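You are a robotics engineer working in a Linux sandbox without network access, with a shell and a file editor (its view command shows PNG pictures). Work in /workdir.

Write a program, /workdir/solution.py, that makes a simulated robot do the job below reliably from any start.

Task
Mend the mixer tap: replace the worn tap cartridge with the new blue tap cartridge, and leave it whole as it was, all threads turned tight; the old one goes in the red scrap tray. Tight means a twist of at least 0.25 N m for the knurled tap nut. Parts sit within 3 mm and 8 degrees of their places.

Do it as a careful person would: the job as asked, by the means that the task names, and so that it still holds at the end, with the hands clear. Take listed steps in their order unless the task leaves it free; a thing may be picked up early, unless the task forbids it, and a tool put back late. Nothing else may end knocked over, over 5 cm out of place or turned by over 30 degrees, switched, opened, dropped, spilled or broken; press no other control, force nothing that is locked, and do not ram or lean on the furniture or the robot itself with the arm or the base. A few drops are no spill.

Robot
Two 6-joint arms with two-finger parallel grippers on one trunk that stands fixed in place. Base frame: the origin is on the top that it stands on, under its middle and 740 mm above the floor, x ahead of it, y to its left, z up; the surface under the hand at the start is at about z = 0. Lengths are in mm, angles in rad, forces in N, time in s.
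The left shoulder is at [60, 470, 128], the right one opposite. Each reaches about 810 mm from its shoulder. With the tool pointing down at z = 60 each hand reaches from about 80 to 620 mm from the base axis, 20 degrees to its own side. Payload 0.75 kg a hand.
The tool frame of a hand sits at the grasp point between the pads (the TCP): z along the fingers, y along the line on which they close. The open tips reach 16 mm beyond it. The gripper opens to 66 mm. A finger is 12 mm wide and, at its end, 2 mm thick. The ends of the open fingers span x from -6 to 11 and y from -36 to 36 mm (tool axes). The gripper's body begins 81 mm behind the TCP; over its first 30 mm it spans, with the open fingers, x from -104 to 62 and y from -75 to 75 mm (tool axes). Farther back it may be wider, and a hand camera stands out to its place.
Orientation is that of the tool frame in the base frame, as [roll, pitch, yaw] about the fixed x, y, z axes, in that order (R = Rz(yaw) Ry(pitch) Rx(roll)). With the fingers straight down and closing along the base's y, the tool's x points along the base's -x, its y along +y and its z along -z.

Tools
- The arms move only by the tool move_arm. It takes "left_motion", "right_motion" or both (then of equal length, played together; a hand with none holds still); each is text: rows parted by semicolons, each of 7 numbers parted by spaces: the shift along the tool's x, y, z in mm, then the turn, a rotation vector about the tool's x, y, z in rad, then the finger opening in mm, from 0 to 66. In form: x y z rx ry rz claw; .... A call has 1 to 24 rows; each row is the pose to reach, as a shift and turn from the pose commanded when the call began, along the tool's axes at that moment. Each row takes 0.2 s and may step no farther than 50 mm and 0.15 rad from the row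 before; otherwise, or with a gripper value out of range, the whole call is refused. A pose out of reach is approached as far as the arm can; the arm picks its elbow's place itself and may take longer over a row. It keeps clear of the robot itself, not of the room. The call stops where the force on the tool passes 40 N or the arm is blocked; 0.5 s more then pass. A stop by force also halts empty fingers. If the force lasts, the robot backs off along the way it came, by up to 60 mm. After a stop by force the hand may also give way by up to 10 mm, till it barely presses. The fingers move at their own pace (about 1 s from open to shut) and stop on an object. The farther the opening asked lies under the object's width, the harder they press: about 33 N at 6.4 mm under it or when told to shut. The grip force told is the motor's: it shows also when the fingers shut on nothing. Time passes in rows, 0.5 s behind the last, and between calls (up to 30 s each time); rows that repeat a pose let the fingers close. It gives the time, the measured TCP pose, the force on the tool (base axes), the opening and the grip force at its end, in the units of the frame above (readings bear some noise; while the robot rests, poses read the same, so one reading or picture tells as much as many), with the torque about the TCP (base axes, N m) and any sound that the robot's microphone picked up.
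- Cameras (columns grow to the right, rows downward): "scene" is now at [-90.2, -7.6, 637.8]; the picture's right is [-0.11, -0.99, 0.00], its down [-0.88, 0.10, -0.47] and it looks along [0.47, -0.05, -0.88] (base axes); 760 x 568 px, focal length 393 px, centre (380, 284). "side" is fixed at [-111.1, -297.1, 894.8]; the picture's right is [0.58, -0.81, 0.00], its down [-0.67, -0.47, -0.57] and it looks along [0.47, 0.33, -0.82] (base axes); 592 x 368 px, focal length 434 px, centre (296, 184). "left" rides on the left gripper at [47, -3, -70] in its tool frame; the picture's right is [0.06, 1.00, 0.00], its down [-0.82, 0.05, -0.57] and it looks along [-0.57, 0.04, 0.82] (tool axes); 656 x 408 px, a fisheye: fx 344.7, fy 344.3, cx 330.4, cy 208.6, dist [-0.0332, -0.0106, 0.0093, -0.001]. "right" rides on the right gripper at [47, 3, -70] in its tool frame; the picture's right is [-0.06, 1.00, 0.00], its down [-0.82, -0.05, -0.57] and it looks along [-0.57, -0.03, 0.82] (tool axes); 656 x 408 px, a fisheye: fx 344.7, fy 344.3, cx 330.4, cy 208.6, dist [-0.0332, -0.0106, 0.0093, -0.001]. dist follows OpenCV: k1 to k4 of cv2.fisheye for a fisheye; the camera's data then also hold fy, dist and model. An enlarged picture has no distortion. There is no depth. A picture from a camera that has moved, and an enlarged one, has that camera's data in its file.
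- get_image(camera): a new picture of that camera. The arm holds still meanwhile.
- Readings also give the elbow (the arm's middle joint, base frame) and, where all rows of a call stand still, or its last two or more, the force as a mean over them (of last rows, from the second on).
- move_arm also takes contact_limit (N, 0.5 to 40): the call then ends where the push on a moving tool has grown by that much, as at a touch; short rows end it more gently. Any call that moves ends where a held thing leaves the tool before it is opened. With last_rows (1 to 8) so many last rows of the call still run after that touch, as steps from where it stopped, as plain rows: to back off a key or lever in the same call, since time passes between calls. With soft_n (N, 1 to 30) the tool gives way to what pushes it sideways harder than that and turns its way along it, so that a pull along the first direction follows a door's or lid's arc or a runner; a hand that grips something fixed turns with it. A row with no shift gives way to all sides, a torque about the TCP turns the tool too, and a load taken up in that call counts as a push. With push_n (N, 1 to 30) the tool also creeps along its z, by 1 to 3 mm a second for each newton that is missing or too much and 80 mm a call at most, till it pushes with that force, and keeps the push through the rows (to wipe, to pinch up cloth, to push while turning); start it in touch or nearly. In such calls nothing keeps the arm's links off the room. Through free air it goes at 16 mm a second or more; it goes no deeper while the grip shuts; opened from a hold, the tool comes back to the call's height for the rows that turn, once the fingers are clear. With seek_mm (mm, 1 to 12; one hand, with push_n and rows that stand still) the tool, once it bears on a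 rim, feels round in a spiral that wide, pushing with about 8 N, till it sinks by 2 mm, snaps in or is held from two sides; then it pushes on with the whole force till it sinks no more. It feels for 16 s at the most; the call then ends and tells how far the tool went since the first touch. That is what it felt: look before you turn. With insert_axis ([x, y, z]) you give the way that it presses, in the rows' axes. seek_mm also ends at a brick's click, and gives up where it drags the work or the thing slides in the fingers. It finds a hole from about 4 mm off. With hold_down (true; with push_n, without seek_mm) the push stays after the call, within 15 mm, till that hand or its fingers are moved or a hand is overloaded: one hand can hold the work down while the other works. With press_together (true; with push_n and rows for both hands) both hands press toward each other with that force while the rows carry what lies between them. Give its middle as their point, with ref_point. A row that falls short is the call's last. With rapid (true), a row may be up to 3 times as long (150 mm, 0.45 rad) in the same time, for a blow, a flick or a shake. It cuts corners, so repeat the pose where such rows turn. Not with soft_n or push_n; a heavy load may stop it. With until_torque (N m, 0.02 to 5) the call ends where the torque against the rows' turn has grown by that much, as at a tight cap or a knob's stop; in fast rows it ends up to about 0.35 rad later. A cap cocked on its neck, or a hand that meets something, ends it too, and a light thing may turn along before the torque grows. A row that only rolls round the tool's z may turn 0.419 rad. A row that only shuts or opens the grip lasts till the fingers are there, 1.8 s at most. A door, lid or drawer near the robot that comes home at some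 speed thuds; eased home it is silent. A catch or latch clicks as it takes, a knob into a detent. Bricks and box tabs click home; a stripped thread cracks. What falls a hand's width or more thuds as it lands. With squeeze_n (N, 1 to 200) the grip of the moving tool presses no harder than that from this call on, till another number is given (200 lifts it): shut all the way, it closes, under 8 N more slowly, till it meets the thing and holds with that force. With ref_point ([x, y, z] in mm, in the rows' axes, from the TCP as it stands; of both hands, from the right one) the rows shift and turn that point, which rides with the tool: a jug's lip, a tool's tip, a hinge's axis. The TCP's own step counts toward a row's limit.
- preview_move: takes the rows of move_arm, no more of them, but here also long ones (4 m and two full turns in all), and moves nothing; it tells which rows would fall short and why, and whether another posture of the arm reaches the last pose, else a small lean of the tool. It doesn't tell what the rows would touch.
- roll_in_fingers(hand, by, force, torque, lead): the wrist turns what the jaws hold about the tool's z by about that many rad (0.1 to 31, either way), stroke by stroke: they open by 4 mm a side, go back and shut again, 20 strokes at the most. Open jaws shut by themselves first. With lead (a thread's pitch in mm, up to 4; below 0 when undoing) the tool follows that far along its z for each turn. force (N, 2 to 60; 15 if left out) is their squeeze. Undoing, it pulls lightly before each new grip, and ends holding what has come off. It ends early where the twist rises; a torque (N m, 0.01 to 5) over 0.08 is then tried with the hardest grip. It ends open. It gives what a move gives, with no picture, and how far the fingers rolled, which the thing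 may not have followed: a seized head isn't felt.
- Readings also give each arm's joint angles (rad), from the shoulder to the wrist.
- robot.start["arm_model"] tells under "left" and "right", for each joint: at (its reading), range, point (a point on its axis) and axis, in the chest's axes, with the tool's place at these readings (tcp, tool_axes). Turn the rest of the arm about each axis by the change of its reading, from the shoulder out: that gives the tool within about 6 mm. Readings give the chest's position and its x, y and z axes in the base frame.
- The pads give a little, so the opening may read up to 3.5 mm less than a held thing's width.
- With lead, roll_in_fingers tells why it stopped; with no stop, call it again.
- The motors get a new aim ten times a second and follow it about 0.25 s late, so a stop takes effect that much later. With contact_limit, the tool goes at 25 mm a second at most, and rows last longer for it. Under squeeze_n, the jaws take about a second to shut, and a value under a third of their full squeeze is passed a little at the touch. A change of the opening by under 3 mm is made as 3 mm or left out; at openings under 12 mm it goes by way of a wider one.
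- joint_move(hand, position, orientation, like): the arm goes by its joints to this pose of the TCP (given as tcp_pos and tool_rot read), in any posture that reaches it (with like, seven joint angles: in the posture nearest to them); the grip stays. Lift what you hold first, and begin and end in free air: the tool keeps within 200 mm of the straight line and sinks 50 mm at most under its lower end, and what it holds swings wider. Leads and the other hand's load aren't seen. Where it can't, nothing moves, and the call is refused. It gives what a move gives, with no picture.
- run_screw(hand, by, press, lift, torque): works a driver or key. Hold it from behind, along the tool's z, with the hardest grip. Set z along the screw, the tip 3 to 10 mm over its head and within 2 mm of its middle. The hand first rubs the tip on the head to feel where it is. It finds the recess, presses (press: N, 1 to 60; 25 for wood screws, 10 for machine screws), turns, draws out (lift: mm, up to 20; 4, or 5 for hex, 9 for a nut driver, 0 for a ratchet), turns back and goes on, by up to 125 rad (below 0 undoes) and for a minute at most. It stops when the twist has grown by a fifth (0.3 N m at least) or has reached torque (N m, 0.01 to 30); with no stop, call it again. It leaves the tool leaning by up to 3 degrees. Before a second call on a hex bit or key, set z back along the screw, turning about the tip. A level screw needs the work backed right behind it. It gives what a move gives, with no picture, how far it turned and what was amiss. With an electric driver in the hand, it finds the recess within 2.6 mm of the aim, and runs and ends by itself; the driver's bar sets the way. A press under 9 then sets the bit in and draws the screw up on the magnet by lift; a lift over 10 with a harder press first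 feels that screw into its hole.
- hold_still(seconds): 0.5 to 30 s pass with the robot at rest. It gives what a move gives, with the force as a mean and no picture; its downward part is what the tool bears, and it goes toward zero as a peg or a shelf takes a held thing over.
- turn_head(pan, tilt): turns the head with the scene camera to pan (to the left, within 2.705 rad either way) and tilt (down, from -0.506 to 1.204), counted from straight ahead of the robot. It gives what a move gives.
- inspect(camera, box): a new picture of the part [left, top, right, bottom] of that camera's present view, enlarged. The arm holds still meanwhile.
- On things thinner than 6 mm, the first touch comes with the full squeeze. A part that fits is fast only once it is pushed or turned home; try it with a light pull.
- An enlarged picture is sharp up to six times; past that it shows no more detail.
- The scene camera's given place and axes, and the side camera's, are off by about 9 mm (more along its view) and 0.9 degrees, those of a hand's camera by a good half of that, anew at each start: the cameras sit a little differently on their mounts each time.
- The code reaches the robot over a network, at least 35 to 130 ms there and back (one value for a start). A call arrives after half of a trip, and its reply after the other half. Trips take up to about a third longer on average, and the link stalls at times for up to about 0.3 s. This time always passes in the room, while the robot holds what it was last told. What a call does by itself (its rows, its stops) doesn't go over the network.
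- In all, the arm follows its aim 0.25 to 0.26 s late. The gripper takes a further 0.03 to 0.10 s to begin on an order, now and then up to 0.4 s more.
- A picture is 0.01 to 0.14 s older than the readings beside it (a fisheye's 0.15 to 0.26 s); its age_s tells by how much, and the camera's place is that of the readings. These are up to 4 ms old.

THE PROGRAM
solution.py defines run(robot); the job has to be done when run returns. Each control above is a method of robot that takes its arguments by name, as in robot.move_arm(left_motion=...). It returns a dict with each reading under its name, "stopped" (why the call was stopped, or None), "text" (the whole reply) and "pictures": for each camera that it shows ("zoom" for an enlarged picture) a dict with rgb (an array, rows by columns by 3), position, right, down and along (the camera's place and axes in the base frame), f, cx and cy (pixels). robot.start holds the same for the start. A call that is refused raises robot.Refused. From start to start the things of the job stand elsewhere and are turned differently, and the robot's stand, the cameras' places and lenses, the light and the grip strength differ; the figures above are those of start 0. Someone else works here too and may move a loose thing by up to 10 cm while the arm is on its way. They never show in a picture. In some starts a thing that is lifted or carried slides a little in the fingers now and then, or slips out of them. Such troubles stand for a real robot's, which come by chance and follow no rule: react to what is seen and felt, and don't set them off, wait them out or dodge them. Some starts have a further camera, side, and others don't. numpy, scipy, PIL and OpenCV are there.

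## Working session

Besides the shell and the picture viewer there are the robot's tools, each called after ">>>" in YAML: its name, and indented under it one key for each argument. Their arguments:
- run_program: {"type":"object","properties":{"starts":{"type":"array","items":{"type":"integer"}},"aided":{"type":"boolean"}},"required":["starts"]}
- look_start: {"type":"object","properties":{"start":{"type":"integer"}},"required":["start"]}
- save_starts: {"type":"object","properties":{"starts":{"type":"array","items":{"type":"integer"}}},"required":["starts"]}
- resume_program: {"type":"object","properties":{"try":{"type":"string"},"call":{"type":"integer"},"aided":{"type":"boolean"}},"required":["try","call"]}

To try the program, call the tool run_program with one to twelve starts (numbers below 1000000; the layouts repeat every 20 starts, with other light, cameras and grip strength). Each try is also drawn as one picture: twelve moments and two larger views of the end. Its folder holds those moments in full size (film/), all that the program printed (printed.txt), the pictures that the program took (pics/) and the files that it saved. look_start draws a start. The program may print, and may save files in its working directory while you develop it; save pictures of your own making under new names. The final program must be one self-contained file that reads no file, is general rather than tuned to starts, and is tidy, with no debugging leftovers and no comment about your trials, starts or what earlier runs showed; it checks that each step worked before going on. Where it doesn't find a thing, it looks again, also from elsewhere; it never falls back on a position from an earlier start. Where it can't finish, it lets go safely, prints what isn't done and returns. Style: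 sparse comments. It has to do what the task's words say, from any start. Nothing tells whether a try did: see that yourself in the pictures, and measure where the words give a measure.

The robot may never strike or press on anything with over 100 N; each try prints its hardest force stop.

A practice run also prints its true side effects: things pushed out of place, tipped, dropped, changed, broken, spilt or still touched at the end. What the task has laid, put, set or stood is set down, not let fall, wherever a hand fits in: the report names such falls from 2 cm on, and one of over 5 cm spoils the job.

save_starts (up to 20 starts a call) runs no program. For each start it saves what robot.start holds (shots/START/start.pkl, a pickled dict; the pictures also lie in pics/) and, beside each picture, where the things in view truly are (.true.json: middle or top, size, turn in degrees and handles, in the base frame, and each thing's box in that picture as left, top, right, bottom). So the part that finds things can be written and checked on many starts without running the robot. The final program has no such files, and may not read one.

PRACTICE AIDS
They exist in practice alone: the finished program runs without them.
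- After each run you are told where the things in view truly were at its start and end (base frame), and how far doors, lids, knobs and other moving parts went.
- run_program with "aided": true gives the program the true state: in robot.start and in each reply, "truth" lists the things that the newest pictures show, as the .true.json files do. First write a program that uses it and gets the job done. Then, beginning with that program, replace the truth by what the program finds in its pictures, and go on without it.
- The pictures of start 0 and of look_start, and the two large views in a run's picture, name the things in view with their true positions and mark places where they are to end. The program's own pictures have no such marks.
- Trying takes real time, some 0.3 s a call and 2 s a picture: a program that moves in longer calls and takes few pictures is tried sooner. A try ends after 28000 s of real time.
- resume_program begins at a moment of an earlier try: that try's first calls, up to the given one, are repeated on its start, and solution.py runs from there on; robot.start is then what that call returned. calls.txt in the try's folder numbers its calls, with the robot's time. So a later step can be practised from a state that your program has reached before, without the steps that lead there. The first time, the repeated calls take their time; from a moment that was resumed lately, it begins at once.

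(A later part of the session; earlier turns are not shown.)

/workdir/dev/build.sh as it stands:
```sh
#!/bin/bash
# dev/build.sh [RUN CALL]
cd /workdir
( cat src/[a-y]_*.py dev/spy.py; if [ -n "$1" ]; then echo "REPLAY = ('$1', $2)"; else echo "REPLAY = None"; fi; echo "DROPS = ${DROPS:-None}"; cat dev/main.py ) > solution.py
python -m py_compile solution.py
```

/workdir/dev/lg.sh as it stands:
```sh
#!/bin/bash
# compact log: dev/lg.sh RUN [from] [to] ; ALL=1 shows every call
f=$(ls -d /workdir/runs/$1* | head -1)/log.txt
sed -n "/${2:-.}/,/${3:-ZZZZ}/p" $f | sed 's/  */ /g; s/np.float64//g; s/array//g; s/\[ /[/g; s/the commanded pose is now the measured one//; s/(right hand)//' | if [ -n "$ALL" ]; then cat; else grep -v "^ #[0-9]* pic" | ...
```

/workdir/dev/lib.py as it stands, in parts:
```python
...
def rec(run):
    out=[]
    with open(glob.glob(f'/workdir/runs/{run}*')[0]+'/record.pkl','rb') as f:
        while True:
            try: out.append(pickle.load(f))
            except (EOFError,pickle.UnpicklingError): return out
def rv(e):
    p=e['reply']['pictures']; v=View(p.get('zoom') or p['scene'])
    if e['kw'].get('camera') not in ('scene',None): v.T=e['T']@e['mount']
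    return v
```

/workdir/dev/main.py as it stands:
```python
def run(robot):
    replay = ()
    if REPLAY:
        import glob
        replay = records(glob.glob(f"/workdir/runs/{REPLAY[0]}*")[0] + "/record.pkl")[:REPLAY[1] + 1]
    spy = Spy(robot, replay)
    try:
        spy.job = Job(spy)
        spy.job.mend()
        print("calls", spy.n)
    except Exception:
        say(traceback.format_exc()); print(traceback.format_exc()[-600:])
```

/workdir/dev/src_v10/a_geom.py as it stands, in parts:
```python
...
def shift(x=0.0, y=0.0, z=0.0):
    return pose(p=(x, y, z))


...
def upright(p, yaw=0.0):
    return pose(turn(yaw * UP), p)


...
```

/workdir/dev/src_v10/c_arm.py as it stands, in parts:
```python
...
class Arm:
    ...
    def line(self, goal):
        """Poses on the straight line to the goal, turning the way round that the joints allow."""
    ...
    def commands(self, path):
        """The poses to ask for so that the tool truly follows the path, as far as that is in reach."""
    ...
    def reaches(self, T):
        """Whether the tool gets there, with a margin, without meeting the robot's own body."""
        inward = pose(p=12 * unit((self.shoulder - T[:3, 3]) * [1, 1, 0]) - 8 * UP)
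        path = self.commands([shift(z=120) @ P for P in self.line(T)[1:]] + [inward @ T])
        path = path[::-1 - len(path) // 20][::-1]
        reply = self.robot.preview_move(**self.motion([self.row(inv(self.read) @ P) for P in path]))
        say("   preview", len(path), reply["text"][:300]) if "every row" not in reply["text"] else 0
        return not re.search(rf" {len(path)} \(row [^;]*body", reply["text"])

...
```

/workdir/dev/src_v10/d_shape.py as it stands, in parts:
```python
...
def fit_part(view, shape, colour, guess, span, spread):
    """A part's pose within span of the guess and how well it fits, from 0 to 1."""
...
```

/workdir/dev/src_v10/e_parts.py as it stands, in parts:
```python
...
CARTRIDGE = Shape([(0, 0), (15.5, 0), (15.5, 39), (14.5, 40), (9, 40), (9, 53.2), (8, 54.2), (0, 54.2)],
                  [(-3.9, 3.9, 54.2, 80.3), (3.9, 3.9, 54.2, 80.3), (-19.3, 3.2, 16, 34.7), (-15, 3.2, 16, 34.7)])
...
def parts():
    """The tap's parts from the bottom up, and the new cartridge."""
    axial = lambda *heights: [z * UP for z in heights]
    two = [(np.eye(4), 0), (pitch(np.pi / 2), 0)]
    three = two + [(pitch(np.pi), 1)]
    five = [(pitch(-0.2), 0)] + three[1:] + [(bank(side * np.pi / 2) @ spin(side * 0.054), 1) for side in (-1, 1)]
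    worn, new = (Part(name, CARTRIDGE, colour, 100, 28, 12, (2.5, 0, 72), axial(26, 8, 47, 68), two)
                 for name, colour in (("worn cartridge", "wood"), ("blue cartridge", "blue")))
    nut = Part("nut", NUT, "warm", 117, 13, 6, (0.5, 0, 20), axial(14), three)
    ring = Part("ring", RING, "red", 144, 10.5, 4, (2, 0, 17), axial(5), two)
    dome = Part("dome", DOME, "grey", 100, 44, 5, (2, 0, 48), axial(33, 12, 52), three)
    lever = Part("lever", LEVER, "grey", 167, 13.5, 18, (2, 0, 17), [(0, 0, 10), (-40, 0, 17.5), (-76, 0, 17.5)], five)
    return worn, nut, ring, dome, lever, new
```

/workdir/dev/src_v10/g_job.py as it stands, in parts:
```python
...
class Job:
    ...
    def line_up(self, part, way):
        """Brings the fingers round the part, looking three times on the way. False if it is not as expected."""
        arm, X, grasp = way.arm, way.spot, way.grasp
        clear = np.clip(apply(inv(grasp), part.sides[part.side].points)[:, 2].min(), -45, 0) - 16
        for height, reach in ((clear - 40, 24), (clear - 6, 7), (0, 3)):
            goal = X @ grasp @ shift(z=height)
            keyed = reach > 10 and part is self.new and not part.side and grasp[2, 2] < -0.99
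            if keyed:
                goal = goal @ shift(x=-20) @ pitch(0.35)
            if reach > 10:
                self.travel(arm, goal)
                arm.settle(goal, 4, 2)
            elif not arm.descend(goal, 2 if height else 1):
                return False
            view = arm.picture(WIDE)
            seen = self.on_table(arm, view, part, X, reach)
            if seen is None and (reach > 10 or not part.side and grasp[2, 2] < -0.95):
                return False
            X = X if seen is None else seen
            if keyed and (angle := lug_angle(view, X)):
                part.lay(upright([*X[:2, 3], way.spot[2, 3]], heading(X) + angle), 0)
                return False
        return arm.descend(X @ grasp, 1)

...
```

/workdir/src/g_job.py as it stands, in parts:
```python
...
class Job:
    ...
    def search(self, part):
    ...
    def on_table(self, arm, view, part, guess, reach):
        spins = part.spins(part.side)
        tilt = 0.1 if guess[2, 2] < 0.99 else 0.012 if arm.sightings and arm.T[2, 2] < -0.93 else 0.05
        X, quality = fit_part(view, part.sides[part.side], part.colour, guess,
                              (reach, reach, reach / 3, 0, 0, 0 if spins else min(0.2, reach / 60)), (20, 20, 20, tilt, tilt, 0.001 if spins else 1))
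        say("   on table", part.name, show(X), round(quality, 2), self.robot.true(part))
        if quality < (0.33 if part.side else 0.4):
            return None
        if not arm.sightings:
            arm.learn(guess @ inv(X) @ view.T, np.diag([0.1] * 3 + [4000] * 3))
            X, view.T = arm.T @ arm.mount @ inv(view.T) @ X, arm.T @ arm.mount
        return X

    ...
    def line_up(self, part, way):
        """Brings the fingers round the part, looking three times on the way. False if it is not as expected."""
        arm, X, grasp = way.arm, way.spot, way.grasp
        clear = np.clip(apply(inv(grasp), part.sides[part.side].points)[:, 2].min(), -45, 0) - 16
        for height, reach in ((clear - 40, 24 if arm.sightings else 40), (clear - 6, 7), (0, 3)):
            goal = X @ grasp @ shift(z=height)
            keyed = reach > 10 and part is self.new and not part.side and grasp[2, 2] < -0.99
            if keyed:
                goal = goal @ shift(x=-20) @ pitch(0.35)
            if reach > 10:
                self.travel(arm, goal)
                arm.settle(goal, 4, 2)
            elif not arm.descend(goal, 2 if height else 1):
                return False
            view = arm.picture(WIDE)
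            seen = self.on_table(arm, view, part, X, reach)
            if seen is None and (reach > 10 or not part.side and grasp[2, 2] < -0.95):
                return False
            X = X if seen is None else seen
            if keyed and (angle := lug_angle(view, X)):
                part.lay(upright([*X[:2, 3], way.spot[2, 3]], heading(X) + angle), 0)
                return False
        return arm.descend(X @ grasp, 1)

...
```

```bash
cd /workdir && ALL=1 W=230 dev/lg.sh 035_start68 "SCRAP" "RECOVER" | tail -7; echo; W=200 dev/lg.sh 035_start50 "RECOVER ring" "PUT ON dome" | head -8; echo; W=200 dev/lg.sh 035_start219 "SCRAP" "PUT ON nut" | grep -v sight | head -40; grep -h "stuck" -B40 runs/035*/log.txt | grep "in hand\|stuck" | grep -B1 stuck | grep -v "^--" | sed 's/  */ /g' | cut -c1-150
```

```text
 #165 t=207.2 r 1 [0.06 -0.34 3.59 -0. -0. 0. 30. ] p=[260.7, -53.5, 178.0] w=29.7 g=0.1 F=[1.0, 3.5, 1.9] T=[-0.11, 0.1, -0.01] 
 #166 pic {'camera': 'right', 'box': [110, 0, 550, 240]}
 sight jump [-0.31 0.7 1.98] tool [2.8 0.6 181.0 | 0.1 0.3 0.2]
 #167 t=208.2 r 1 [0.42 -0.54 2.04 -0.01 -0. 0. 30. ] p=[260.4, -53.9, 175.1] w=29.7 g=0.1 F=[1.6, 3.6, 2.4] T=[-0.12, 0.11, 0.02] 
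 #168 t=209.0 r 1 [0.13 -0.13 3.14 -0.01 -0. 0. 30. ] p=[260.5, -54.1, 169.6] w=29.7 g=0.1 F=[2.4, 5.5, 2.4] T=[-0.15, 0.03, -0.03] 
 #169 t=210.3 r 2 [0. 0. 0. 0. 0. 0. 0.] p=[260.9, -54.6, 167.8] w=16.8 g=28.7 F=[3.2, 5.5, 1.3] T=[-0.09, 0.08, 0.07] 
! RECOVER worn cartridge the worn cartridge was not gripped [3.0 -0.3 170.8 | -0.0 -0.4 -179.7]

! RECOVER ring the ring slipped out of the fingers [60.7 -167.0 208.1 | 0.4 -0.9 -179.8]
search ring [263.31 -319.22 20. ] 0.02 0.80 0.31 [272.3 -327.0 0.0 | 0.0 0.0 -1.0] TRUE c=277 -325 5 foot=0 yaw=0 tilt=0
 grasp right [0.0 0.0 0.0 | 0.0 0.0 0.0] 0 0 45.0
 on table ring [270.6 -324.9 -0.7 | -0.0 0.2 -31.0] 0.72 TRUE c=277 -325 5 foot=0 yaw=0 tilt=0
 on table ring [271.0 -325.3 -0.9 | -0.1 0.3 -31.0] 0.75 TRUE c=277 -325 5 foot=0 yaw=0 tilt=0
 on table ring [271.2 -325.1 -0.5 | -0.3 0.3 -31.0] 0.89 TRUE c=277 -325 5 foot=0 yaw=0 tilt=0
 in hand ring [-0.3 -0.1 0.7 | -0.2 -0.1 0.0] 0.87 at [70.9 -221.6 23.0 | 0.6 1.5 -30.5] TRUE c=72 -223 28 foot=23 yaw=0 tilt=1 [0.87]
 sight jump [0.24 -0.07 0.27] tool [2.4 -2.4 224.5 | -0.5 -0.1 -0.1]

SCRAP worn cartridge
 in hand worn cartridge [1.8 0.1 2.4 | -1.2 -0.1 -0.0] 0.62 at [1.2 0.1 142.0 | -1.1 -0.2 -0.0] TRUE c=-2 0 183 foot=143 yaw=0 tilt=0 [0.62]
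 spot [128.0 60.0 0.0 | 0.0 0.0 0.3] 340.60367514080997
 in hand worn cartridge [1.7 -0.0 2.0 | -0.8 0.0 -0.1] 0.62 at [-118.1 113.4 31.0 | -0.1 -0.8 0.1] TRUE c=-123 111 71 foot=31 yaw=0 tilt=1 [0.62]
 down [127.7 61.0 -0.5 | -0.1 -0.3 0.5] TRUE c=124 59 40 foot=0 yaw=0 tilt=0
 grasp left [0.0 0.0 0.0 | 0.0 0.0 0.0] 0 0 30
 on table worn cartridge [111.6 54.7 -13.8 | 1.4 0.4 6.2] 0.31 TRUE c=124 59 40 foot=0 yaw=0 tilt=0
search worn cartridge [135.05 61.65 20. ] 0.02 0.78 0.22 [125.2 58.5 0.0 | 0.0 0.0 92.2] TRUE c=124 59 40 foot=0 yaw=0 tilt=0
 grasp left [0.0 0.0 0.0 | 0.0 0.0 180.0] 0 0 30
 on table worn cartridge [106.9 51.6 6.0 | 4.3 2.9 90.6] 0.83 TRUE c=124 59 40 foot=0 yaw=0 tilt=0
 on table worn cartridge [123.8 58.8 -0.8 | 1.0 0.4 91.6] 0.82 TRUE c=124 59 40 foot=0 yaw=0 tilt=0
 on table worn cartridge [124.4 59.1 -1.6 | 1.1 0.4 94.8] 0.83 TRUE c=124 59 40 foot=0 yaw=0 tilt=0
 in hand worn cartridge [-0.4 0.1 0.8 | -0.2 -0.0 179.4] 0.63 at [-125.5 117.5 14.4 | 1.4 -1.2 94.1] TRUE c=-126 116 55 foot=15 yaw=1 tilt=2 [0.63]
 spot [252.0 120.0 0.0 | 0.0 0.0 0.3] 102.00374985830906
 in hand worn cartridge [-0.4 0.1 0.6 | -0.1 0.0 179.0] 0.57 at [4.5 162.0 35.3 | -0.4 1.9 -0.2] TRUE c=6 162 77 foot=36 yaw=-93 tilt=3 [0.57]
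 down [251.9 119.7 -1.8 | 0.0 0.1 0.3] TRUE c=255 118 41 foot=0 yaw=-93 tilt=2
 grasp left [0.0 0.0 0.0 | 0.0 0.0 0.0] 0 0 30
 on table worn cartridge [252.2 120.0 -1.2 | 0.8 -0.1 1.4] 0.77 TRUE c=257 118 40 foot=0 yaw=-93 tilt=0
 on table worn cartridge [252.2 119.8 -2.2 | 0.9 -0.1 0.4] 0.72 TRUE c=257 118 40 foot=0 yaw=-93 tilt=0
 on table worn cartridge [253.7 120.0 -3.0 | 0.8 -0.3 -0.4] 0.75 TRUE c=257 118 40 foot=0 yaw=-93 tilt=0
 in hand worn cartridge [-2.0 -0.1 1.0 | 0.2 0.0 1.7] 0.63 at [2.4 174.7 14.6 | 1.6 -1.7 1.5] TRUE c=5 172 57 foot=16 yaw=-93 tilt=2 [0.63]
 tray [216.18 284.07 0. ] [208. 284. 0.] 68.0
 in hand worn cartridge [-2.0 -0.0 0.9 | 0.3 -0.0 2.1] 0.67 at [-39.1 333.9 29.2 | -0.5 0.7 0.1] TRUE c=-33 335 70 foot=30 yaw=-95 tilt=2 [0.67]
 down [208.6 283.3 2.4 | -0.3 0.3 0.0] TRUE c=217 284 44 foot=4 yaw=-96 tilt=1
 on table worn cartridge [207.1 283.7 4.3 | 0.8 0.4 -2.1] 0.79 TRUE c=217 284 44 foot=4 yaw=-96 tilt=0
PUT ON blue cartridge
 grasp right [0.0 0.0 0.0 | 0.0 0.0 0.0] 0 0 30
 on table blue cartridge [179.2 -230.3 0.5 | 0.7 -0.5 124.1] 0.71 TRUE c=185 -234 40 foot=0 yaw=123 tilt=0
lug [0.96 0.03 0.04 0.04]
 on table blue cartridge [180.0 -230.8 -1.2 | 0.8 -0.8 123.0] 0.85 TRUE c=185 -234 40 foot=0 yaw=123 tilt=0
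 on table blue cartridge [180.0 -231.4 -1.9 | 0.7 -1.0 123.1] 0.85 TRUE c=185 -234 40 foot=0 yaw=123 tilt=0
search blue cartridge [109.27 -266.94 20. ] 0.02 0.00 0.00 [97.8 -238.4 0.0 | 0.0 0.0 104.1] TRUE c=184 -234 40 foot=0 yaw=123 tilt=0
search blue cartridge [275.91 -270.23 20. ] 0.02 0.00 0.00 [264.8 -285.3 0.0 | 0.0 0.0 163.4] TRUE c=184 -234 40 foot=0 yaw=123 tilt=0
search blue cartridge [97.13 -184.76 20. ] 0.02 0.00 0.00 [94.6 -149.7 0.0 | 0.0 0.0 98.8] TRUE c=184 -234 40 foot=0 yaw=123 tilt=0
search blue cartridge [93.24 -126.91 20. ] 0.02 0.00 0.00 [100.4 -149.2 0.0 | 0.0 0.0 88.5] TRUE c=184 -234 40 foot=0 yaw=123 tilt=0
search blue cartridge [396.47 -62.94 20. ] 0.02 0.00 0.00 [383.7 -50.6 0.0 | 0.0 0.0 140.7] TRUE c=184 -234 40 foot=0 yaw=123 tilt=0
search blue cartridge [179.32 -229.09 20. ] 0.02 0.78 0.12 [184.6 -233.2 0.0 | 0.0 0.0 124.5] TRUE c=184 -234 40 foot=0 yaw=123 tilt=0
 preview 11 right hand would fall short: row 9, 10, 11 (row 9: joint 6 at its end (1 is at the shoulder); short by 5.0 mm and 0.838 rad; another posture of the arm reaches the last pose)
 preview 11 right hand would fall short: row 9, 10, 11 (row 9: joint 6 at its end (1 is at the shoulder); short by 5.0 mm and 0.838 rad; another posture of the arm reaches the last pose)
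 grasp right [0.0 0.0 0.0 | 0.0 0.0 90.0] 0 0 30
 in hand ring [1.3 -0.1 0.0 | -0.2 0.1 0.0] 0.79 at [0.9 0.9 151.3 | -0.2 -0.3 0.2] TRUE c=0 1 157 foot=152 yaw=0 tilt=1 [0.79]
! stuck [0.9 0.9 7.3 | -0.2 -0.3 0.2]
 in hand lever [1.9 0.3 -0.6 | 0.5 0.0 0.4] 0.65 at [1.2 3.8 179.1 | -1.6 -3.1 0.2] TRUE c=-35 3 190 foot=177 yaw=0 tilt=3 [0.65]
! stuck [1.2 3.8 12.1 | -1.6 -3.1 0.2]
 in hand blue cartridge [-0.8 -0.5 0.5 | 1.0 0.3 -0.4] 0.59 at [2.4 4.6 122.4 | -0.4 -1.4 0.2] TRUE c=-1 4 165 foot=124 yaw=1 tilt=1 [0.59]
! stuck [2.4 4.6 22.4 | -0.4 -1.4 0.2]
 in hand ring [0.6 -0.1 -0.3 | -0.5 0.4 -0.0] 0.67 at [1.0 1.3 151.8 | -0.2 -0.1 0.1] TRUE c=0 1 158 foot=153 yaw=0 tilt=0 [0.67]
! stuck [1.0 1.3 7.8 | -0.2 -0.1 0.1]
 in hand lever [1.0 -0.5 0.3 | 1.9 0.6 0.1] 0.53 at [1.5 3.1 178.4 | 0.3 -1.9 0.1] TRUE c=-35 3 190 foot=177 yaw=0 tilt=3 [0.53]
! stuck [1.5 3.1 11.4 | 0.3 -1.9 0.1]
 in hand lever [-1.1 0.1 -1.3 | -1.0 -0.2 -0.1] 0.6 at [-0.9 1.2 179.0 | -1.2 -1.6 0.2] TRUE c=-38 1 188 foot=174 yaw=0 tilt=4 [0.6]
! stuck [-0.9 1.2 12.0 | -1.2 -1.6 0.2]
 in hand ring [0.3 0.1 0.8 | 0.2 -0.3 -0.0] 0.81 at [0.7 1.1 152.0 | -0.5 -0.5 0.1] TRUE c=1 1 157 foot=152 yaw=-1 tilt=1 [0.81]
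! stuck [0.7 1.1 8.0 | -0.5 -0.5 0.1]
 in hand blue cartridge [-0.1 -0.8 0.1 | 0.7 0.7 -0.1] 0.57 at [1.0 4.2 121.9 | -0.7 -2.0 0.2] TRUE c=-3 2 164 foot=124 yaw=0 tilt=2 [0.57]
! stuck [1.0 4.2 21.9 | -0.7 -2.0 0.2]
 in hand lever [-2.5 0.4 -5.2 | 4.4 -0.0 -0.6] 0.51 at [0.9 1.3 177.7 | 0.6 -2.5 -0.2] TRUE c=-30 0 190 foot=177 yaw=0 tilt=3 [0.51, 0.44, 0.42]
! stuck [0.9 1.3 10.7 | 0.6 -2.5 -0.2]
 in hand ring [-0.4 -0.1 0.7 | 0.3 -0.3 -0.0] 0.83 at [1.4 2.7 153.8 | -0.8 -0.8 -0.0] TRUE c=2 3 159 foot=154 yaw=30 tilt=1 [0.83]
! stuck [1.4 2.7 9.8 | -0.8 -0.8 -0.0]
```

```bash
cd /workdir && python - <<'E'
p='src/c_arm.py'; s=open(p).read()
a='''        path = self.commands([shift(z=120) @ P for P in self.line(T)[1:]] + [inward @ T])
'''
assert s.count(a)==1
s=s.replace(a,'''        path = self.commands([shift(z=max(0, 150 - T[2, 3])) @ P for P in self.line(T)[1:]]) + self.commands([inward @ T])
''')
open(p,'w').write(s)
E
cat > dev/x12.py <<'E'
exec(open('/workdir/dev/lib.py').read())
say=lambda *a:None
from multiprocessing import Pool
def job(d):
    L=open(d+'/log.txt').read().split('\n'); R=None; out=[]
    down=None
    for i,l in enumerate(L):
        m=re.search(r'^ *down \[([-\d. ]+)\|([-\d. ]+)\]',l) or re.search(r'^search worn.*\[([-\d. ]+)\|([-\d. ]+)\]',l)
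        if m: down=upright(np.array(m[1].split(),float)*[1,1,0],np.radians(float(m[2].split()[2])))
        if "'camera': 'left', 'box': [110" in l and 'on table worn' in L[i+1] and 'tilt=0' in L[i+1]:
            R=R or rec(d.split('/')[-1]); n=int(re.search(r'#(\d+)',l)[1]); v=rv(R[n]); q0=float(re.search(r'\] ([\d.]+) TRUE',L[i+1])[1])
            row=[]
            for span in ((40,40,13,0,0,.2),(40,40,7,.06,.06,0),(40,40,7,0,0,0)):
                t=time.time(); X,q=fit_part(v,CARTRIDGE,'wood',down,span[:5]+(span[5] or 0.02,),(20,20,20,.05,.05,1)); row+=[q,time.time()-t]
            out.append((d[-12:],n,q0,np.array(row)))
            if q0>0.4 or len(out)>5: break
    return out
with Pool(8) as P:
    A=[o for r in P.map(job,sorted(glob.glob('/workdir/runs/02[789]_start*')+glob.glob('/workdir/runs/035_start*'))) for o in r]
for o in A:
    if min(o[2],*o[3][::2])<0.6: print(*o)
print(len(A),np.mean([o[3] for o in A],0))
E
nproc; OMP_NUM_THREADS=1 python dev/x12.py
```

```text
2
/029_start59 183 0.58 [0.66 3.11 0.74 9.53 0.64 2.13]
/029_start68 351 0.31 [ 0.76  4.56  0.76 10.93  0.76  2.77]
/029_start68 363 0.0 [ 0.8   4.19  0.81 10.92  0.82  1.25]
/029_start68 374 0.0 [0.62 3.59 0.76 6.79 0.77 0.86]
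/029_start68 387 0.0 [0.7  2.63 0.69 4.96 0.69 0.33]
/029_start68 400 0.0 [0.79 0.96 0.79 2.92 0.79 0.38]
/029_start68 412 0.2 [0.72 1.35 0.66 3.13 0.72 0.47]
035_start219 185 0.31 [ 0.78  4.84  0.83 10.78  0.81  2.  ]
43 [0.79 3.57 0.8  8.79 0.8  1.52]
```

```bash
cd /workdir && python - <<'E'
p='src/g_job.py'; s=open(p).read()
def rep(a,b):
    global s
    assert s.count(a)==1,(a,s.count(a))
    s=s.replace(a,b)
rep('''        X, quality = fit_part(view, part.sides[part.side], part.colour, guess,
                              (reach, reach, reach / 3, 0, 0, 0 if spins else min(0.2, reach / 60)), (20, 20, 20, tilt, tilt, 0.001 if spins else 1))
''','''        *span, yaw = (reach, reach, reach / 3, 0, 0, min(0.2, reach / 60)) if arm.sightings else (40, 40, 7, 0.05, 0.05, 0.01)
        X, quality = fit_part(view, part.sides[part.side], part.colour, guess, (*span, 0 if spins else yaw),
                              (20, 20, 20, tilt, tilt, 0.001 if spins else 1))
''')
rep('''(clear - 40, 24 if arm.sightings else 40)''','''(clear - 40, 24)''')
open(p,'w').write(s)
p='src/e_parts.py'; s=open(p).read()
rep("(2.5, 0, 72)","(2.5, 0, 73)")
open(p,'w').write(s)
E
W=220 dev/lg.sh 035_start201 "TAKE OFF lever" "TAKE OFF dome" | grep -v sight | head -40; ALL=1 W=200 dev/lg.sh 035_start219 "PUT ON blue" "search blue" | tail -5; python - <<'E'
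import re,glob
# how far do parts slide in the fingers?
for d in sorted(glob.glob('/workdir/runs/0[23][5789]_start*')):
    L=open(d+'/log.txt').read()
    if 'DROP' in L: continue
    z=[(m[1].split()[-1][:4],float(m[2])) for m in re.finditer(r'in hand ([a-z ]+) \[[-\d.]+ [-\d.]+ ([-\d.]+) ',L)]
    big={}
    for n,v in z:
        if v<-5: big[n]=min(big.get(n,0),v)
    if big: print(d[-12:],big,L.count('left the tool'))
E
```

```text
TAKE OFF lever
 #39 t=48.5 r 7 [2.21 -0.48 -26.24 0. -0. -0.01 20. ] p=[301.7, -113.7, 208.6] w=31.0 g=33.3 F=[-0.4, -0.9, -4.0] T=[0.13, -0.13, -0.02] heard: pop
 in hand lever [-0.1 0.1 -0.2 | 0.6 0.1 0.0] 0.62 at [-0.1 -1.1 192.8 | 0.8 0.3 -0.2] TRUE c=-34 -1 203 foot=193 yaw=0 tilt=0 [0.62]
 spot [152.0 -188.0 0.0 | 0.0 0.0 -1.0] 102.00451621174199
 #44 t=54.4 r 13 [130.76 -87.22 183.97 0.03 -0.24 0.06 20. ] p=[157.1, -186.1, 50.0] w=20.1 g=0.0 F=[-0.5, 0.8, 3.0] T=[-0.18, 0.07, -0.1] stopped in row 13 : the held thing left the tool; 
! RECOVER lever the lever slipped out of the fingers [-147.2 -70.7 49.4 | 13.3 2.0 179.8]
search lever [74.49 -176.45 20. ] 0.02 0.64 0.12 0.52 0.28 0.30 [122.5 -182.9 0.0 | 0.0 0.0 -6.0] TRUE c=92 -184 7 foot=-13 yaw=-3 tilt=11
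 preview 13 right hand would fall short: row 1 (row 1: joint 5 at its end (1 is at the shoulder); short by 8.0 mm and 0.0 rad; another posture of the arm reaches the last pose)
 preview 13 right hand would fall short: row 1 (row 1: joint 5 at its end (1 is at the shoulder); short by 14.0 mm and 0.0 rad; another posture of the arm reaches the last pose)
 grasp right [0.0 0.0 0.0 | -0.0 0.0 0.0] 0 0 46.0
 on table lever [128.0 -185.9 0.9 | -0.9 0.3 -4.4] 0.59 TRUE c=92 -184 7 foot=-13 yaw=-3 tilt=11
 on table lever [127.9 -185.1 1.0 | -1.1 0.0 -3.7] 0.68 TRUE c=92 -184 7 foot=-13 yaw=-3 tilt=11
 on table lever [128.2 -185.2 -0.3 | -1.3 0.1 -5.0] 0.55 TRUE c=92 -184 7 foot=-13 yaw=-3 tilt=11
 in hand lever [1.0 0.1 0.8 | 1.0 0.1 -0.0] 0.54 at [-174.8 -81.9 25.0 | -11.9 2.0 -4.0] TRUE c=-213 -76 29 foot=8 yaw=-4 tilt=11 [0.54]
 spot [152.0 -188.0 0.0 | 0.0 0.0 -1.0] 102.00451621174199
 #74 t=102.3 r 2 [-22.57 6.91 4.32 -0.04 0.02 -0.07 20. ] p=[149.6, -191.9, 45.0] w=20.1 g=0.0 F=[0.9, 1.8, -0.3] T=[-0.14, 0.02, -0.02] stopped in row 2 : the held thing left the tool; 
! RECOVER lever the lever slipped out of the fingers [-154.4 -76.7 43.9 | 12.3 0.2 179.8]
search lever [147.92 -182.52 20. ] 0.02 0.43 0.17 0.36 0.20 0.18 [158.9 -184.8 0.0 | 0.0 0.0 -1.7] TRUE c=119 -185 7 foot=-13 yaw=0 tilt=11
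search lever [115.66 -180.48 20. ] 0.02 0.62 0.14 0.43 0.29 0.26 [152.0 -184.3 0.0 | 0.0 0.0 -3.0] TRUE c=119 -185 7 foot=-13 yaw=0 tilt=11
 preview 12 right hand would fall short: row 1 (row 1: joint 5 at its end (1 is at the shoulder); short by 5.0 mm and 0.0 rad; another posture of the arm reaches the last pose)
 preview 12 right hand would fall short: row 1 (row 1: joint 5 at its end (1 is at the shoulder); short by 12.0 mm and 0.0 rad; another posture of the arm reaches the last pose)
 grasp right [0.0 0.0 0.0 | -0.0 0.0 0.0] 0 0 46.0
 on table lever [155.6 -185.3 0.9 | -0.3 -0.0 -1.4] 0.57 TRUE c=119 -185 7 foot=-13 yaw=0 tilt=11
 on table lever [156.0 -184.9 0.2 | -0.4 0.2 -1.2] 0.53 TRUE c=119 -185 7 foot=-13 yaw=0 tilt=11
 on table lever [155.9 -184.7 -0.1 | -2.0 0.5 -1.4] 0.58 TRUE c=119 -185 7 foot=-13 yaw=0 tilt=11
 in hand lever [1.1 0.0 1.4 | 1.8 -0.1 0.2] 0.49 at [-145.9 -77.7 26.1 | -11.3 1.3 0.3] TRUE c=-185 -75 30 foot=10 yaw=0 tilt=11 [0.49, 0.48, 0.48]
 spot [152.0 -188.0 0.0 | 0.0 0.0 -1.0] 102.00451621174199
 in hand lever [0.8 0.1 1.6 | 2.2 -0.3 0.4] 0.55 at [-150.2 -75.7 28.7 | -11.1 -0.2 -0.0] TRUE c=-189 -74 33 foot=13 yaw=0 tilt=11 [0.55]
 down [151.7 -188.3 -0.4 | 0.2 0.1 -0.9] TRUE c=114 -189 7 foot=-13 yaw=0 tilt=11
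TAKE OFF dome
 #282 t=358.1 r turn_head {'pan': -0.25, 'tilt': 1.1} p=[283.7, -410.4, 303.3] w=30.4 g=0.1 F=[-2.7, 0.0, -4.1] T=[-0.02, -0.17, -0.03] 
 #283 t=359.1 r hold_still {'seconds': 0.5} p=[283.8, -410.4, 303.5] w=30.4 g=0.1 F=[-3.1, -0.5, -4.5] T=[0.02, -0.18, 0.01] 
 #284 pic {'camera': 'scene'}
 #285 pic {'camera': 'scene', 'box': [424, 268, 530, 347]}
search blue cartridge [109.27 -266.94 20. ] 0.02 0.00 0.00 [97.8 -238.4 0.0 | 0.0 0.0 104.1] TRUE c=184 -234 40 foot=0 yaw=123 tilt=0
035_start201 {'cart': -19.1, 'dome': -12.5} 2
035_start213 {'cart': -19.6} 0
035_start275 {'leve': -6.4} 0
```

```bash
cd /workdir && DROPS='{"all":0.10}' dev/build.sh
```

```text
(no output)
```

>>> run_program:
  starts: [269,69,70,71,72,73,74,75,76,77,78,79]
  aided: true

```text
start 269: the program ran to its end; ended at 1084 s after 715 calls; force stops 1, the hardest at 40 N; side effects: none; picture: runs/036_start269/film.png
truly, at the start (base frame, mm): blue tap cartridge middle [240.0, -188.0, 40.0], turned 80.0 degrees; chrome dome middle [250.0, -50.0, 131.0], turned -90.0 degrees; mixer lever middle [216.0, -50.0, 178.0], turned -90.0 degrees; red scrap tray top [220.0, 280.0, 4.0], turned -90.0 degrees; mixer tap leaflet middle [496.0, 47.0, 133.0], turned -109.0 degrees; red scrap tray middle [220.0, 280.0, 13.0], turned -90.0 degrees
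truly, at the end (base frame, mm): blue tap cartridge middle [248.0, -49.0, 140.0], turned -91.0 degrees; chrome dome middle [250.0, -50.0, 131.0], turned -91.0 degrees; mixer lever middle [216.0, -49.0, 178.0], turned -91.0 degrees; worn tap cartridge middle [224.0, 290.0, 44.0], turned -88.0 degrees; red scrap tray top [220.0, 280.0, 4.0], turned -90.0 degrees; red scrap tray middle [220.0, 280.0, 13.0], turned -90.0 degrees
The tap is mended and the worn cartridge is in the tray.
calls 715

start 69: the program ran to its end; ended at 705 s after 534 calls; force stops 0; side effects: none; picture: runs/036_start69/film.png
truly, at the start (base frame, mm): blue tap cartridge middle [240.0, -189.0, 40.0], turned 80.0 degrees; chrome dome middle [250.0, -50.0, 131.0], turned -90.0 degrees; mixer lever middle [215.0, -50.0, 178.0], turned -90.0 degrees; red scrap tray top [220.0, 280.0, 4.0], turned -90.0 degrees; mixer tap leaflet middle [496.0, 47.0, 133.0], turned -109.0 degrees; red scrap tray middle [220.0, 280.0, 13.0], turned -90.0 degrees
truly, at the end (base frame, mm): blue tap cartridge middle [248.0, -50.0, 140.0], turned -90.0 degrees; chrome dome middle [249.0, -50.0, 131.0], turned -91.0 degrees; mixer lever middle [216.0, -49.0, 178.0], turned -91.0 degrees; worn tap cartridge middle [214.0, 288.0, 44.0], turned -89.0 degrees; red scrap tray top [220.0, 280.0, 4.0], turned -90.0 degrees; red scrap tray middle [220.0, 280.0, 13.0], turned -90.0 degrees
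The tap is mended and the worn cartridge is in the tray.
calls 534

start 70: the program did not end by itself; ended at 294 s after 215 calls; force stops 0; side effects: none; picture: runs/036_start70/film.png
truly, at the start (base frame, mm): blue tap cartridge middle [117.0, -248.0, 40.0], turned 154.0 degrees; chrome dome middle [200.0, -100.0, 131.0], turned -90.0 degrees; mixer lever middle [166.0, -100.0, 178.0], turned -90.0 degrees; red scrap tray top [170.0, 230.0, 4.0], turned -90.0 degrees; mixer tap leaflet middle [422.0, -60.0, 133.0], turned -100.0 degrees; red scrap tray middle [170.0, 230.0, 13.0], turned -90.0 degrees
truly, at the end (base frame, mm): blue tap cartridge middle [117.0, -248.0, 40.0], turned 154.0 degrees; knurled tap nut middle [405.0, -456.0, 14.0], turned -166.0 degrees; hot limit ring middle [331.0, -496.0, 5.0], turned -90.0 degrees; chrome dome middle [319.0, -400.0, 31.0], turned -89.0 degrees; mixer lever middle [22.0, -189.0, 7.0], turned -89.0 degrees; worn tap cartridge middle [191.0, 53.0, 18.0], turned -90.0 degrees; red scrap tray top [170.0, 230.0, 4.0], turned -90.0 degrees; mixer tap leaflet middle [422.0, -60.0, 133.0], turned -100.0 degrees; red scrap tray middle [170.0, 230.0, 13.0], turned -90.0 degrees

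start 71: the program ran to its end; ended at 731 s after 563 calls; force stops 0; side effects: none; picture: runs/036_start71/film.png
truly, at the start (base frame, mm): blue tap cartridge middle [324.0, -282.0, 40.0], turned 14.0 degrees; chrome dome middle [250.0, -50.0, 131.0], turned -90.0 degrees; mixer lever middle [215.0, -50.0, 178.0], turned -90.0 degrees; red scrap tray top [220.0, 280.0, 4.0], turned -90.0 degrees; mixer tap leaflet middle [529.0, 25.0, 133.0], turned -83.0 degrees; red scrap tray middle [220.0, 280.0, 13.0], turned -90.0 degrees
truly, at the end (base frame, mm): blue tap cartridge middle [248.0, -50.0, 140.0], turned -90.0 degrees; chrome dome middle [250.0, -50.0, 131.0], turned -90.0 degrees; mixer lever middle [216.0, -50.0, 178.0], turned -89.0 degrees; worn tap cartridge middle [216.0, 291.0, 44.0], turned 91.0 degrees; red scrap tray top [220.0, 280.0, 4.0], turned -90.0 degrees; red scrap tray middle [220.0, 280.0, 13.0], turned -90.0 degrees
The tap is mended and the worn cartridge is in the tray.
calls 563

start 72: the program ran to its end; ended at 610 s after 451 calls; force stops 0; side effects: none; picture: runs/036_start72/film.png
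truly, at the start (base frame, mm): blue tap cartridge middle [252.0, -271.0, 40.0], turned 23.0 degrees; chrome dome middle [250.0, -50.0, 131.0], turned -90.0 degrees; mixer lever middle [216.0, -50.0, 178.0], turned -90.0 degrees; red scrap tray top [220.0, 280.0, 4.0], turned -90.0 degrees; red scrap tray middle [220.0, 280.0, 13.0], turned -90.0 degrees; mixer tap leaflet middle [521.0, 1.0, 133.0], turned -101.0 degrees
truly, at the end (base frame, mm): blue tap cartridge middle [248.0, -49.0, 140.0], turned -90.0 degrees; hot limit ring middle [363.0, -335.0, 5.0], turned -89.0 degrees; chrome dome middle [165.0, -178.0, 31.0], turned -65.0 degrees; mixer lever middle [82.0, -178.0, 7.0], turned -118.0 degrees; worn tap cartridge middle [205.0, 297.0, 44.0], turned -89.0 degrees; red scrap tray top [220.0, 280.0, 4.0], turned -90.0 degrees; red scrap tray middle [220.0, 280.0, 13.0], turned -90.0 degrees
Stopped: the nut was not gripped. Not done: fit the nut; fit the ring; fit the dome; fit the lever
calls 451

start 73: the program ran to its end; ended at 5595 s after 1334 calls; force stops 8, the hardest at 45 N; side effects: none; picture: runs/036_start73/film.png
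truly, at the start (base frame, mm): blue tap cartridge middle [237.0, -238.0, 40.0], turned 34.0 degrees; chrome dome middle [200.0, -100.0, 131.0], turned -90.0 degrees; mixer lever middle [166.0, -100.0, 178.0], turned -90.0 degrees; red scrap tray top [170.0, 230.0, 4.0], turned -90.0 degrees; red scrap tray middle [170.0, 230.0, 13.0], turned -90.0 degrees
truly, at the end (base frame, mm): blue tap cartridge middle [198.0, -100.0, 140.0], turned -90.0 degrees; chrome dome middle [200.0, -100.0, 131.0], turned -88.0 degrees; mixer lever middle [76.0, -203.0, 51.0], turned -135.0 degrees; worn tap cartridge middle [155.0, 241.0, 44.0], turned -90.0 degrees; red scrap tray top [170.0, 230.0, 4.0], turned -90.0 degrees; red scrap tray middle [170.0, 230.0, 13.0], turned -90.0 degrees
Stopped: the lever is out of reach. Not done: fit the lever
calls 1334

start 74: the program ran to its end; ended at 645 s after 525 calls; force stops 0; side effects: none; picture: runs/036_start74/film.png
truly, at the start (base frame, mm): blue tap cartridge middle [196.0, -172.0, 40.0], turned 154.0 degrees; chrome dome middle [350.0, -150.0, 131.0], turned -90.0 degrees; mixer lever middle [316.0, -150.0, 178.0], turned -90.0 degrees; red scrap tray top [320.0, 180.0, 4.0], turned -90.0 degrees; mixer tap leaflet middle [571.0, -245.0, 133.0], turned -88.0 degrees; red scrap tray middle [320.0, 180.0, 13.0], turned -90.0 degrees
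truly, at the end (base frame, mm): blue tap cartridge middle [348.0, -150.0, 140.0], turned -88.0 degrees; chrome dome middle [351.0, -149.0, 131.0], turned -89.0 degrees; mixer lever middle [316.0, -150.0, 178.0], turned -89.0 degrees; worn tap cartridge middle [303.0, 196.0, 44.0], turned -90.0 degrees; red scrap tray top [320.0, 180.0, 4.0], turned -90.0 degrees; red scrap tray middle [320.0, 180.0, 13.0], turned -90.0 degrees; mixer tap leaflet middle [571.0, -245.0, 133.0], turned -88.0 degrees
The tap is mended and the worn cartridge is in the tray.
calls 525

start 75: the program ran to its end; ended at 748 s after 589 calls; force stops 0; side effects: none; picture: runs/036_start75/film.png
truly, at the start (base frame, mm): blue tap cartridge middle [188.0, -230.0, 40.0], turned 60.0 degrees; chrome dome middle [200.0, -100.0, 131.0], turned -90.0 degrees; mixer lever middle [165.0, -100.0, 178.0], turned -90.0 degrees; red scrap tray top [170.0, 230.0, 4.0], turned -90.0 degrees; mixer tap leaflet middle [465.0, -139.0, 133.0], turned -98.0 degrees; red scrap tray middle [170.0, 230.0, 13.0], turned -90.0 degrees
truly, at the end (base frame, mm): blue tap cartridge middle [198.0, -100.0, 140.0], turned -91.0 degrees; chrome dome middle [201.0, -100.0, 131.0], turned -89.0 degrees; mixer lever middle [165.0, -100.0, 178.0], turned -91.0 degrees; worn tap cartridge middle [158.0, 237.0, 44.0], turned 89.0 degrees; red scrap tray top [170.0, 230.0, 4.0], turned -90.0 degrees; red scrap tray middle [170.0, 230.0, 13.0], turned -90.0 degrees; mixer tap leaflet middle [465.0, -139.0, 133.0], turned -98.0 degrees
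The tap is mended and the worn cartridge is in the tray.
calls 589

start 76: the program ran to its end; ended at 1946 s after 946 calls; force stops 1, the hardest at 45 N; side effects: none; picture: runs/036_start76/film.png
truly, at the start (base frame, mm): blue tap cartridge middle [110.0, -289.0, 40.0], turned -81.0 degrees; chrome dome middle [250.0, -50.0, 131.0], turned -90.0 degrees; mixer lever middle [215.0, -50.0, 178.0], turned -90.0 degrees; red scrap tray top [220.0, 280.0, 4.0], turned -90.0 degrees; mixer tap leaflet middle [470.0, -55.0, 133.0], turned -108.0 degrees; red scrap tray middle [220.0, 280.0, 13.0], turned -90.0 degrees
truly, at the end (base frame, mm): blue tap cartridge middle [248.0, -50.0, 140.0], turned -90.0 degrees; chrome dome middle [249.0, -50.0, 131.0], turned -90.0 degrees; mixer lever middle [216.0, -50.0, 178.0], turned -90.0 degrees; worn tap cartridge middle [204.0, 292.0, 44.0], turned -90.0 degrees; red scrap tray top [220.0, 280.0, 4.0], turned -90.0 degrees; red scrap tray middle [220.0, 280.0, 13.0], turned -90.0 degrees
The tap is mended and the worn cartridge is in the tray.
calls 946

start 77: the program ran to its end; ended at 868 s after 644 calls; force stops 0; side effects: none; picture: runs/036_start77/film.png
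truly, at the start (base frame, mm): blue tap cartridge middle [221.0, -261.0, 40.0], turned -63.0 degrees; chrome dome middle [250.0, -50.0, 131.0], turned -90.0 degrees; mixer lever middle [216.0, -50.0, 178.0], turned -90.0 degrees; red scrap tray top [220.0, 280.0, 4.0], turned -90.0 degrees; mixer tap leaflet middle [483.0, -84.0, 133.0], turned -70.0 degrees; red scrap tray middle [220.0, 280.0, 13.0], turned -90.0 degrees
truly, at the end (base frame, mm): blue tap cartridge middle [248.0, -50.0, 140.0], turned -90.0 degrees; chrome dome middle [250.0, -51.0, 131.0], turned -91.0 degrees; mixer lever middle [216.0, -50.0, 178.0], turned -90.0 degrees; worn tap cartridge middle [216.0, 283.0, 44.0], turned -82.0 degrees; red scrap tray top [220.0, 280.0, 4.0], turned -90.0 degrees; red scrap tray middle [220.0, 280.0, 13.0], turned -90.0 degrees; mixer tap leaflet middle [483.0, -84.0, 133.0], turned -70.0 degrees
The tap is mended and the worn cartridge is in the tray.
calls 644

start 78: the program ran to its end; ended at 680 s after 546 calls; force stops 0; side effects: none; picture: runs/036_start78/film.png
truly, at the start (base frame, mm): blue tap cartridge middle [243.0, -249.0, 40.0], turned 22.0 degrees; chrome dome middle [250.0, -50.0, 131.0], turned -90.0 degrees; mixer lever middle [216.0, -50.0, 178.0], turned -90.0 degrees; red scrap tray top [220.0, 280.0, 4.0], turned -90.0 degrees; mixer tap leaflet middle [548.0, -74.0, 133.0], turned -87.0 degrees; red scrap tray middle [220.0, 280.0, 13.0], turned -90.0 degrees
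truly, at the end (base frame, mm): blue tap cartridge middle [248.0, -50.0, 140.0], turned -89.0 degrees; chrome dome middle [250.0, -49.0, 131.0], turned -90.0 degrees; mixer lever middle [216.0, -50.0, 178.0], turned -91.0 degrees; worn tap cartridge middle [209.0, 292.0, 44.0], turned -89.0 degrees; red scrap tray top [220.0, 280.0, 4.0], turned -90.0 degrees; red scrap tray middle [220.0, 280.0, 13.0], turned -90.0 degrees
The tap is mended and the worn cartridge is in the tray.
calls 546

start 79: the program ran to its end; ended at 1151 s after 758 calls; force stops 0; side effects: none; picture: runs/036_start79/film.png
truly, at the start (base frame, mm): blue tap cartridge middle [186.0, -234.0, 40.0], turned 33.0 degrees; chrome dome middle [250.0, -50.0, 131.0], turned -90.0 degrees; mixer lever middle [216.0, -50.0, 178.0], turned -90.0 degrees; red scrap tray top [220.0, 280.0, 4.0], turned -90.0 degrees; mixer tap leaflet middle [503.0, -92.0, 133.0], turned -84.0 degrees; red scrap tray middle [220.0, 280.0, 13.0], turned -90.0 degrees
truly, at the end (base frame, mm): blue tap cartridge middle [248.0, -50.0, 140.0], turned -90.0 degrees; chrome dome middle [250.0, -50.0, 131.0], turned -89.0 degrees; mixer lever middle [216.0, -50.0, 178.0], turned -90.0 degrees; worn tap cartridge middle [218.0, 293.0, 44.0], turned 85.0 degrees; red scrap tray top [220.0, 280.0, 4.0], turned -90.0 degrees; red scrap tray middle [220.0, 280.0, 13.0], turned -90.0 degrees; mixer tap leaflet middle [503.0, -92.0, 133.0], turned -84.0 degrees
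The tap is mended and the worn cartridge is in the tray.
calls 758
```

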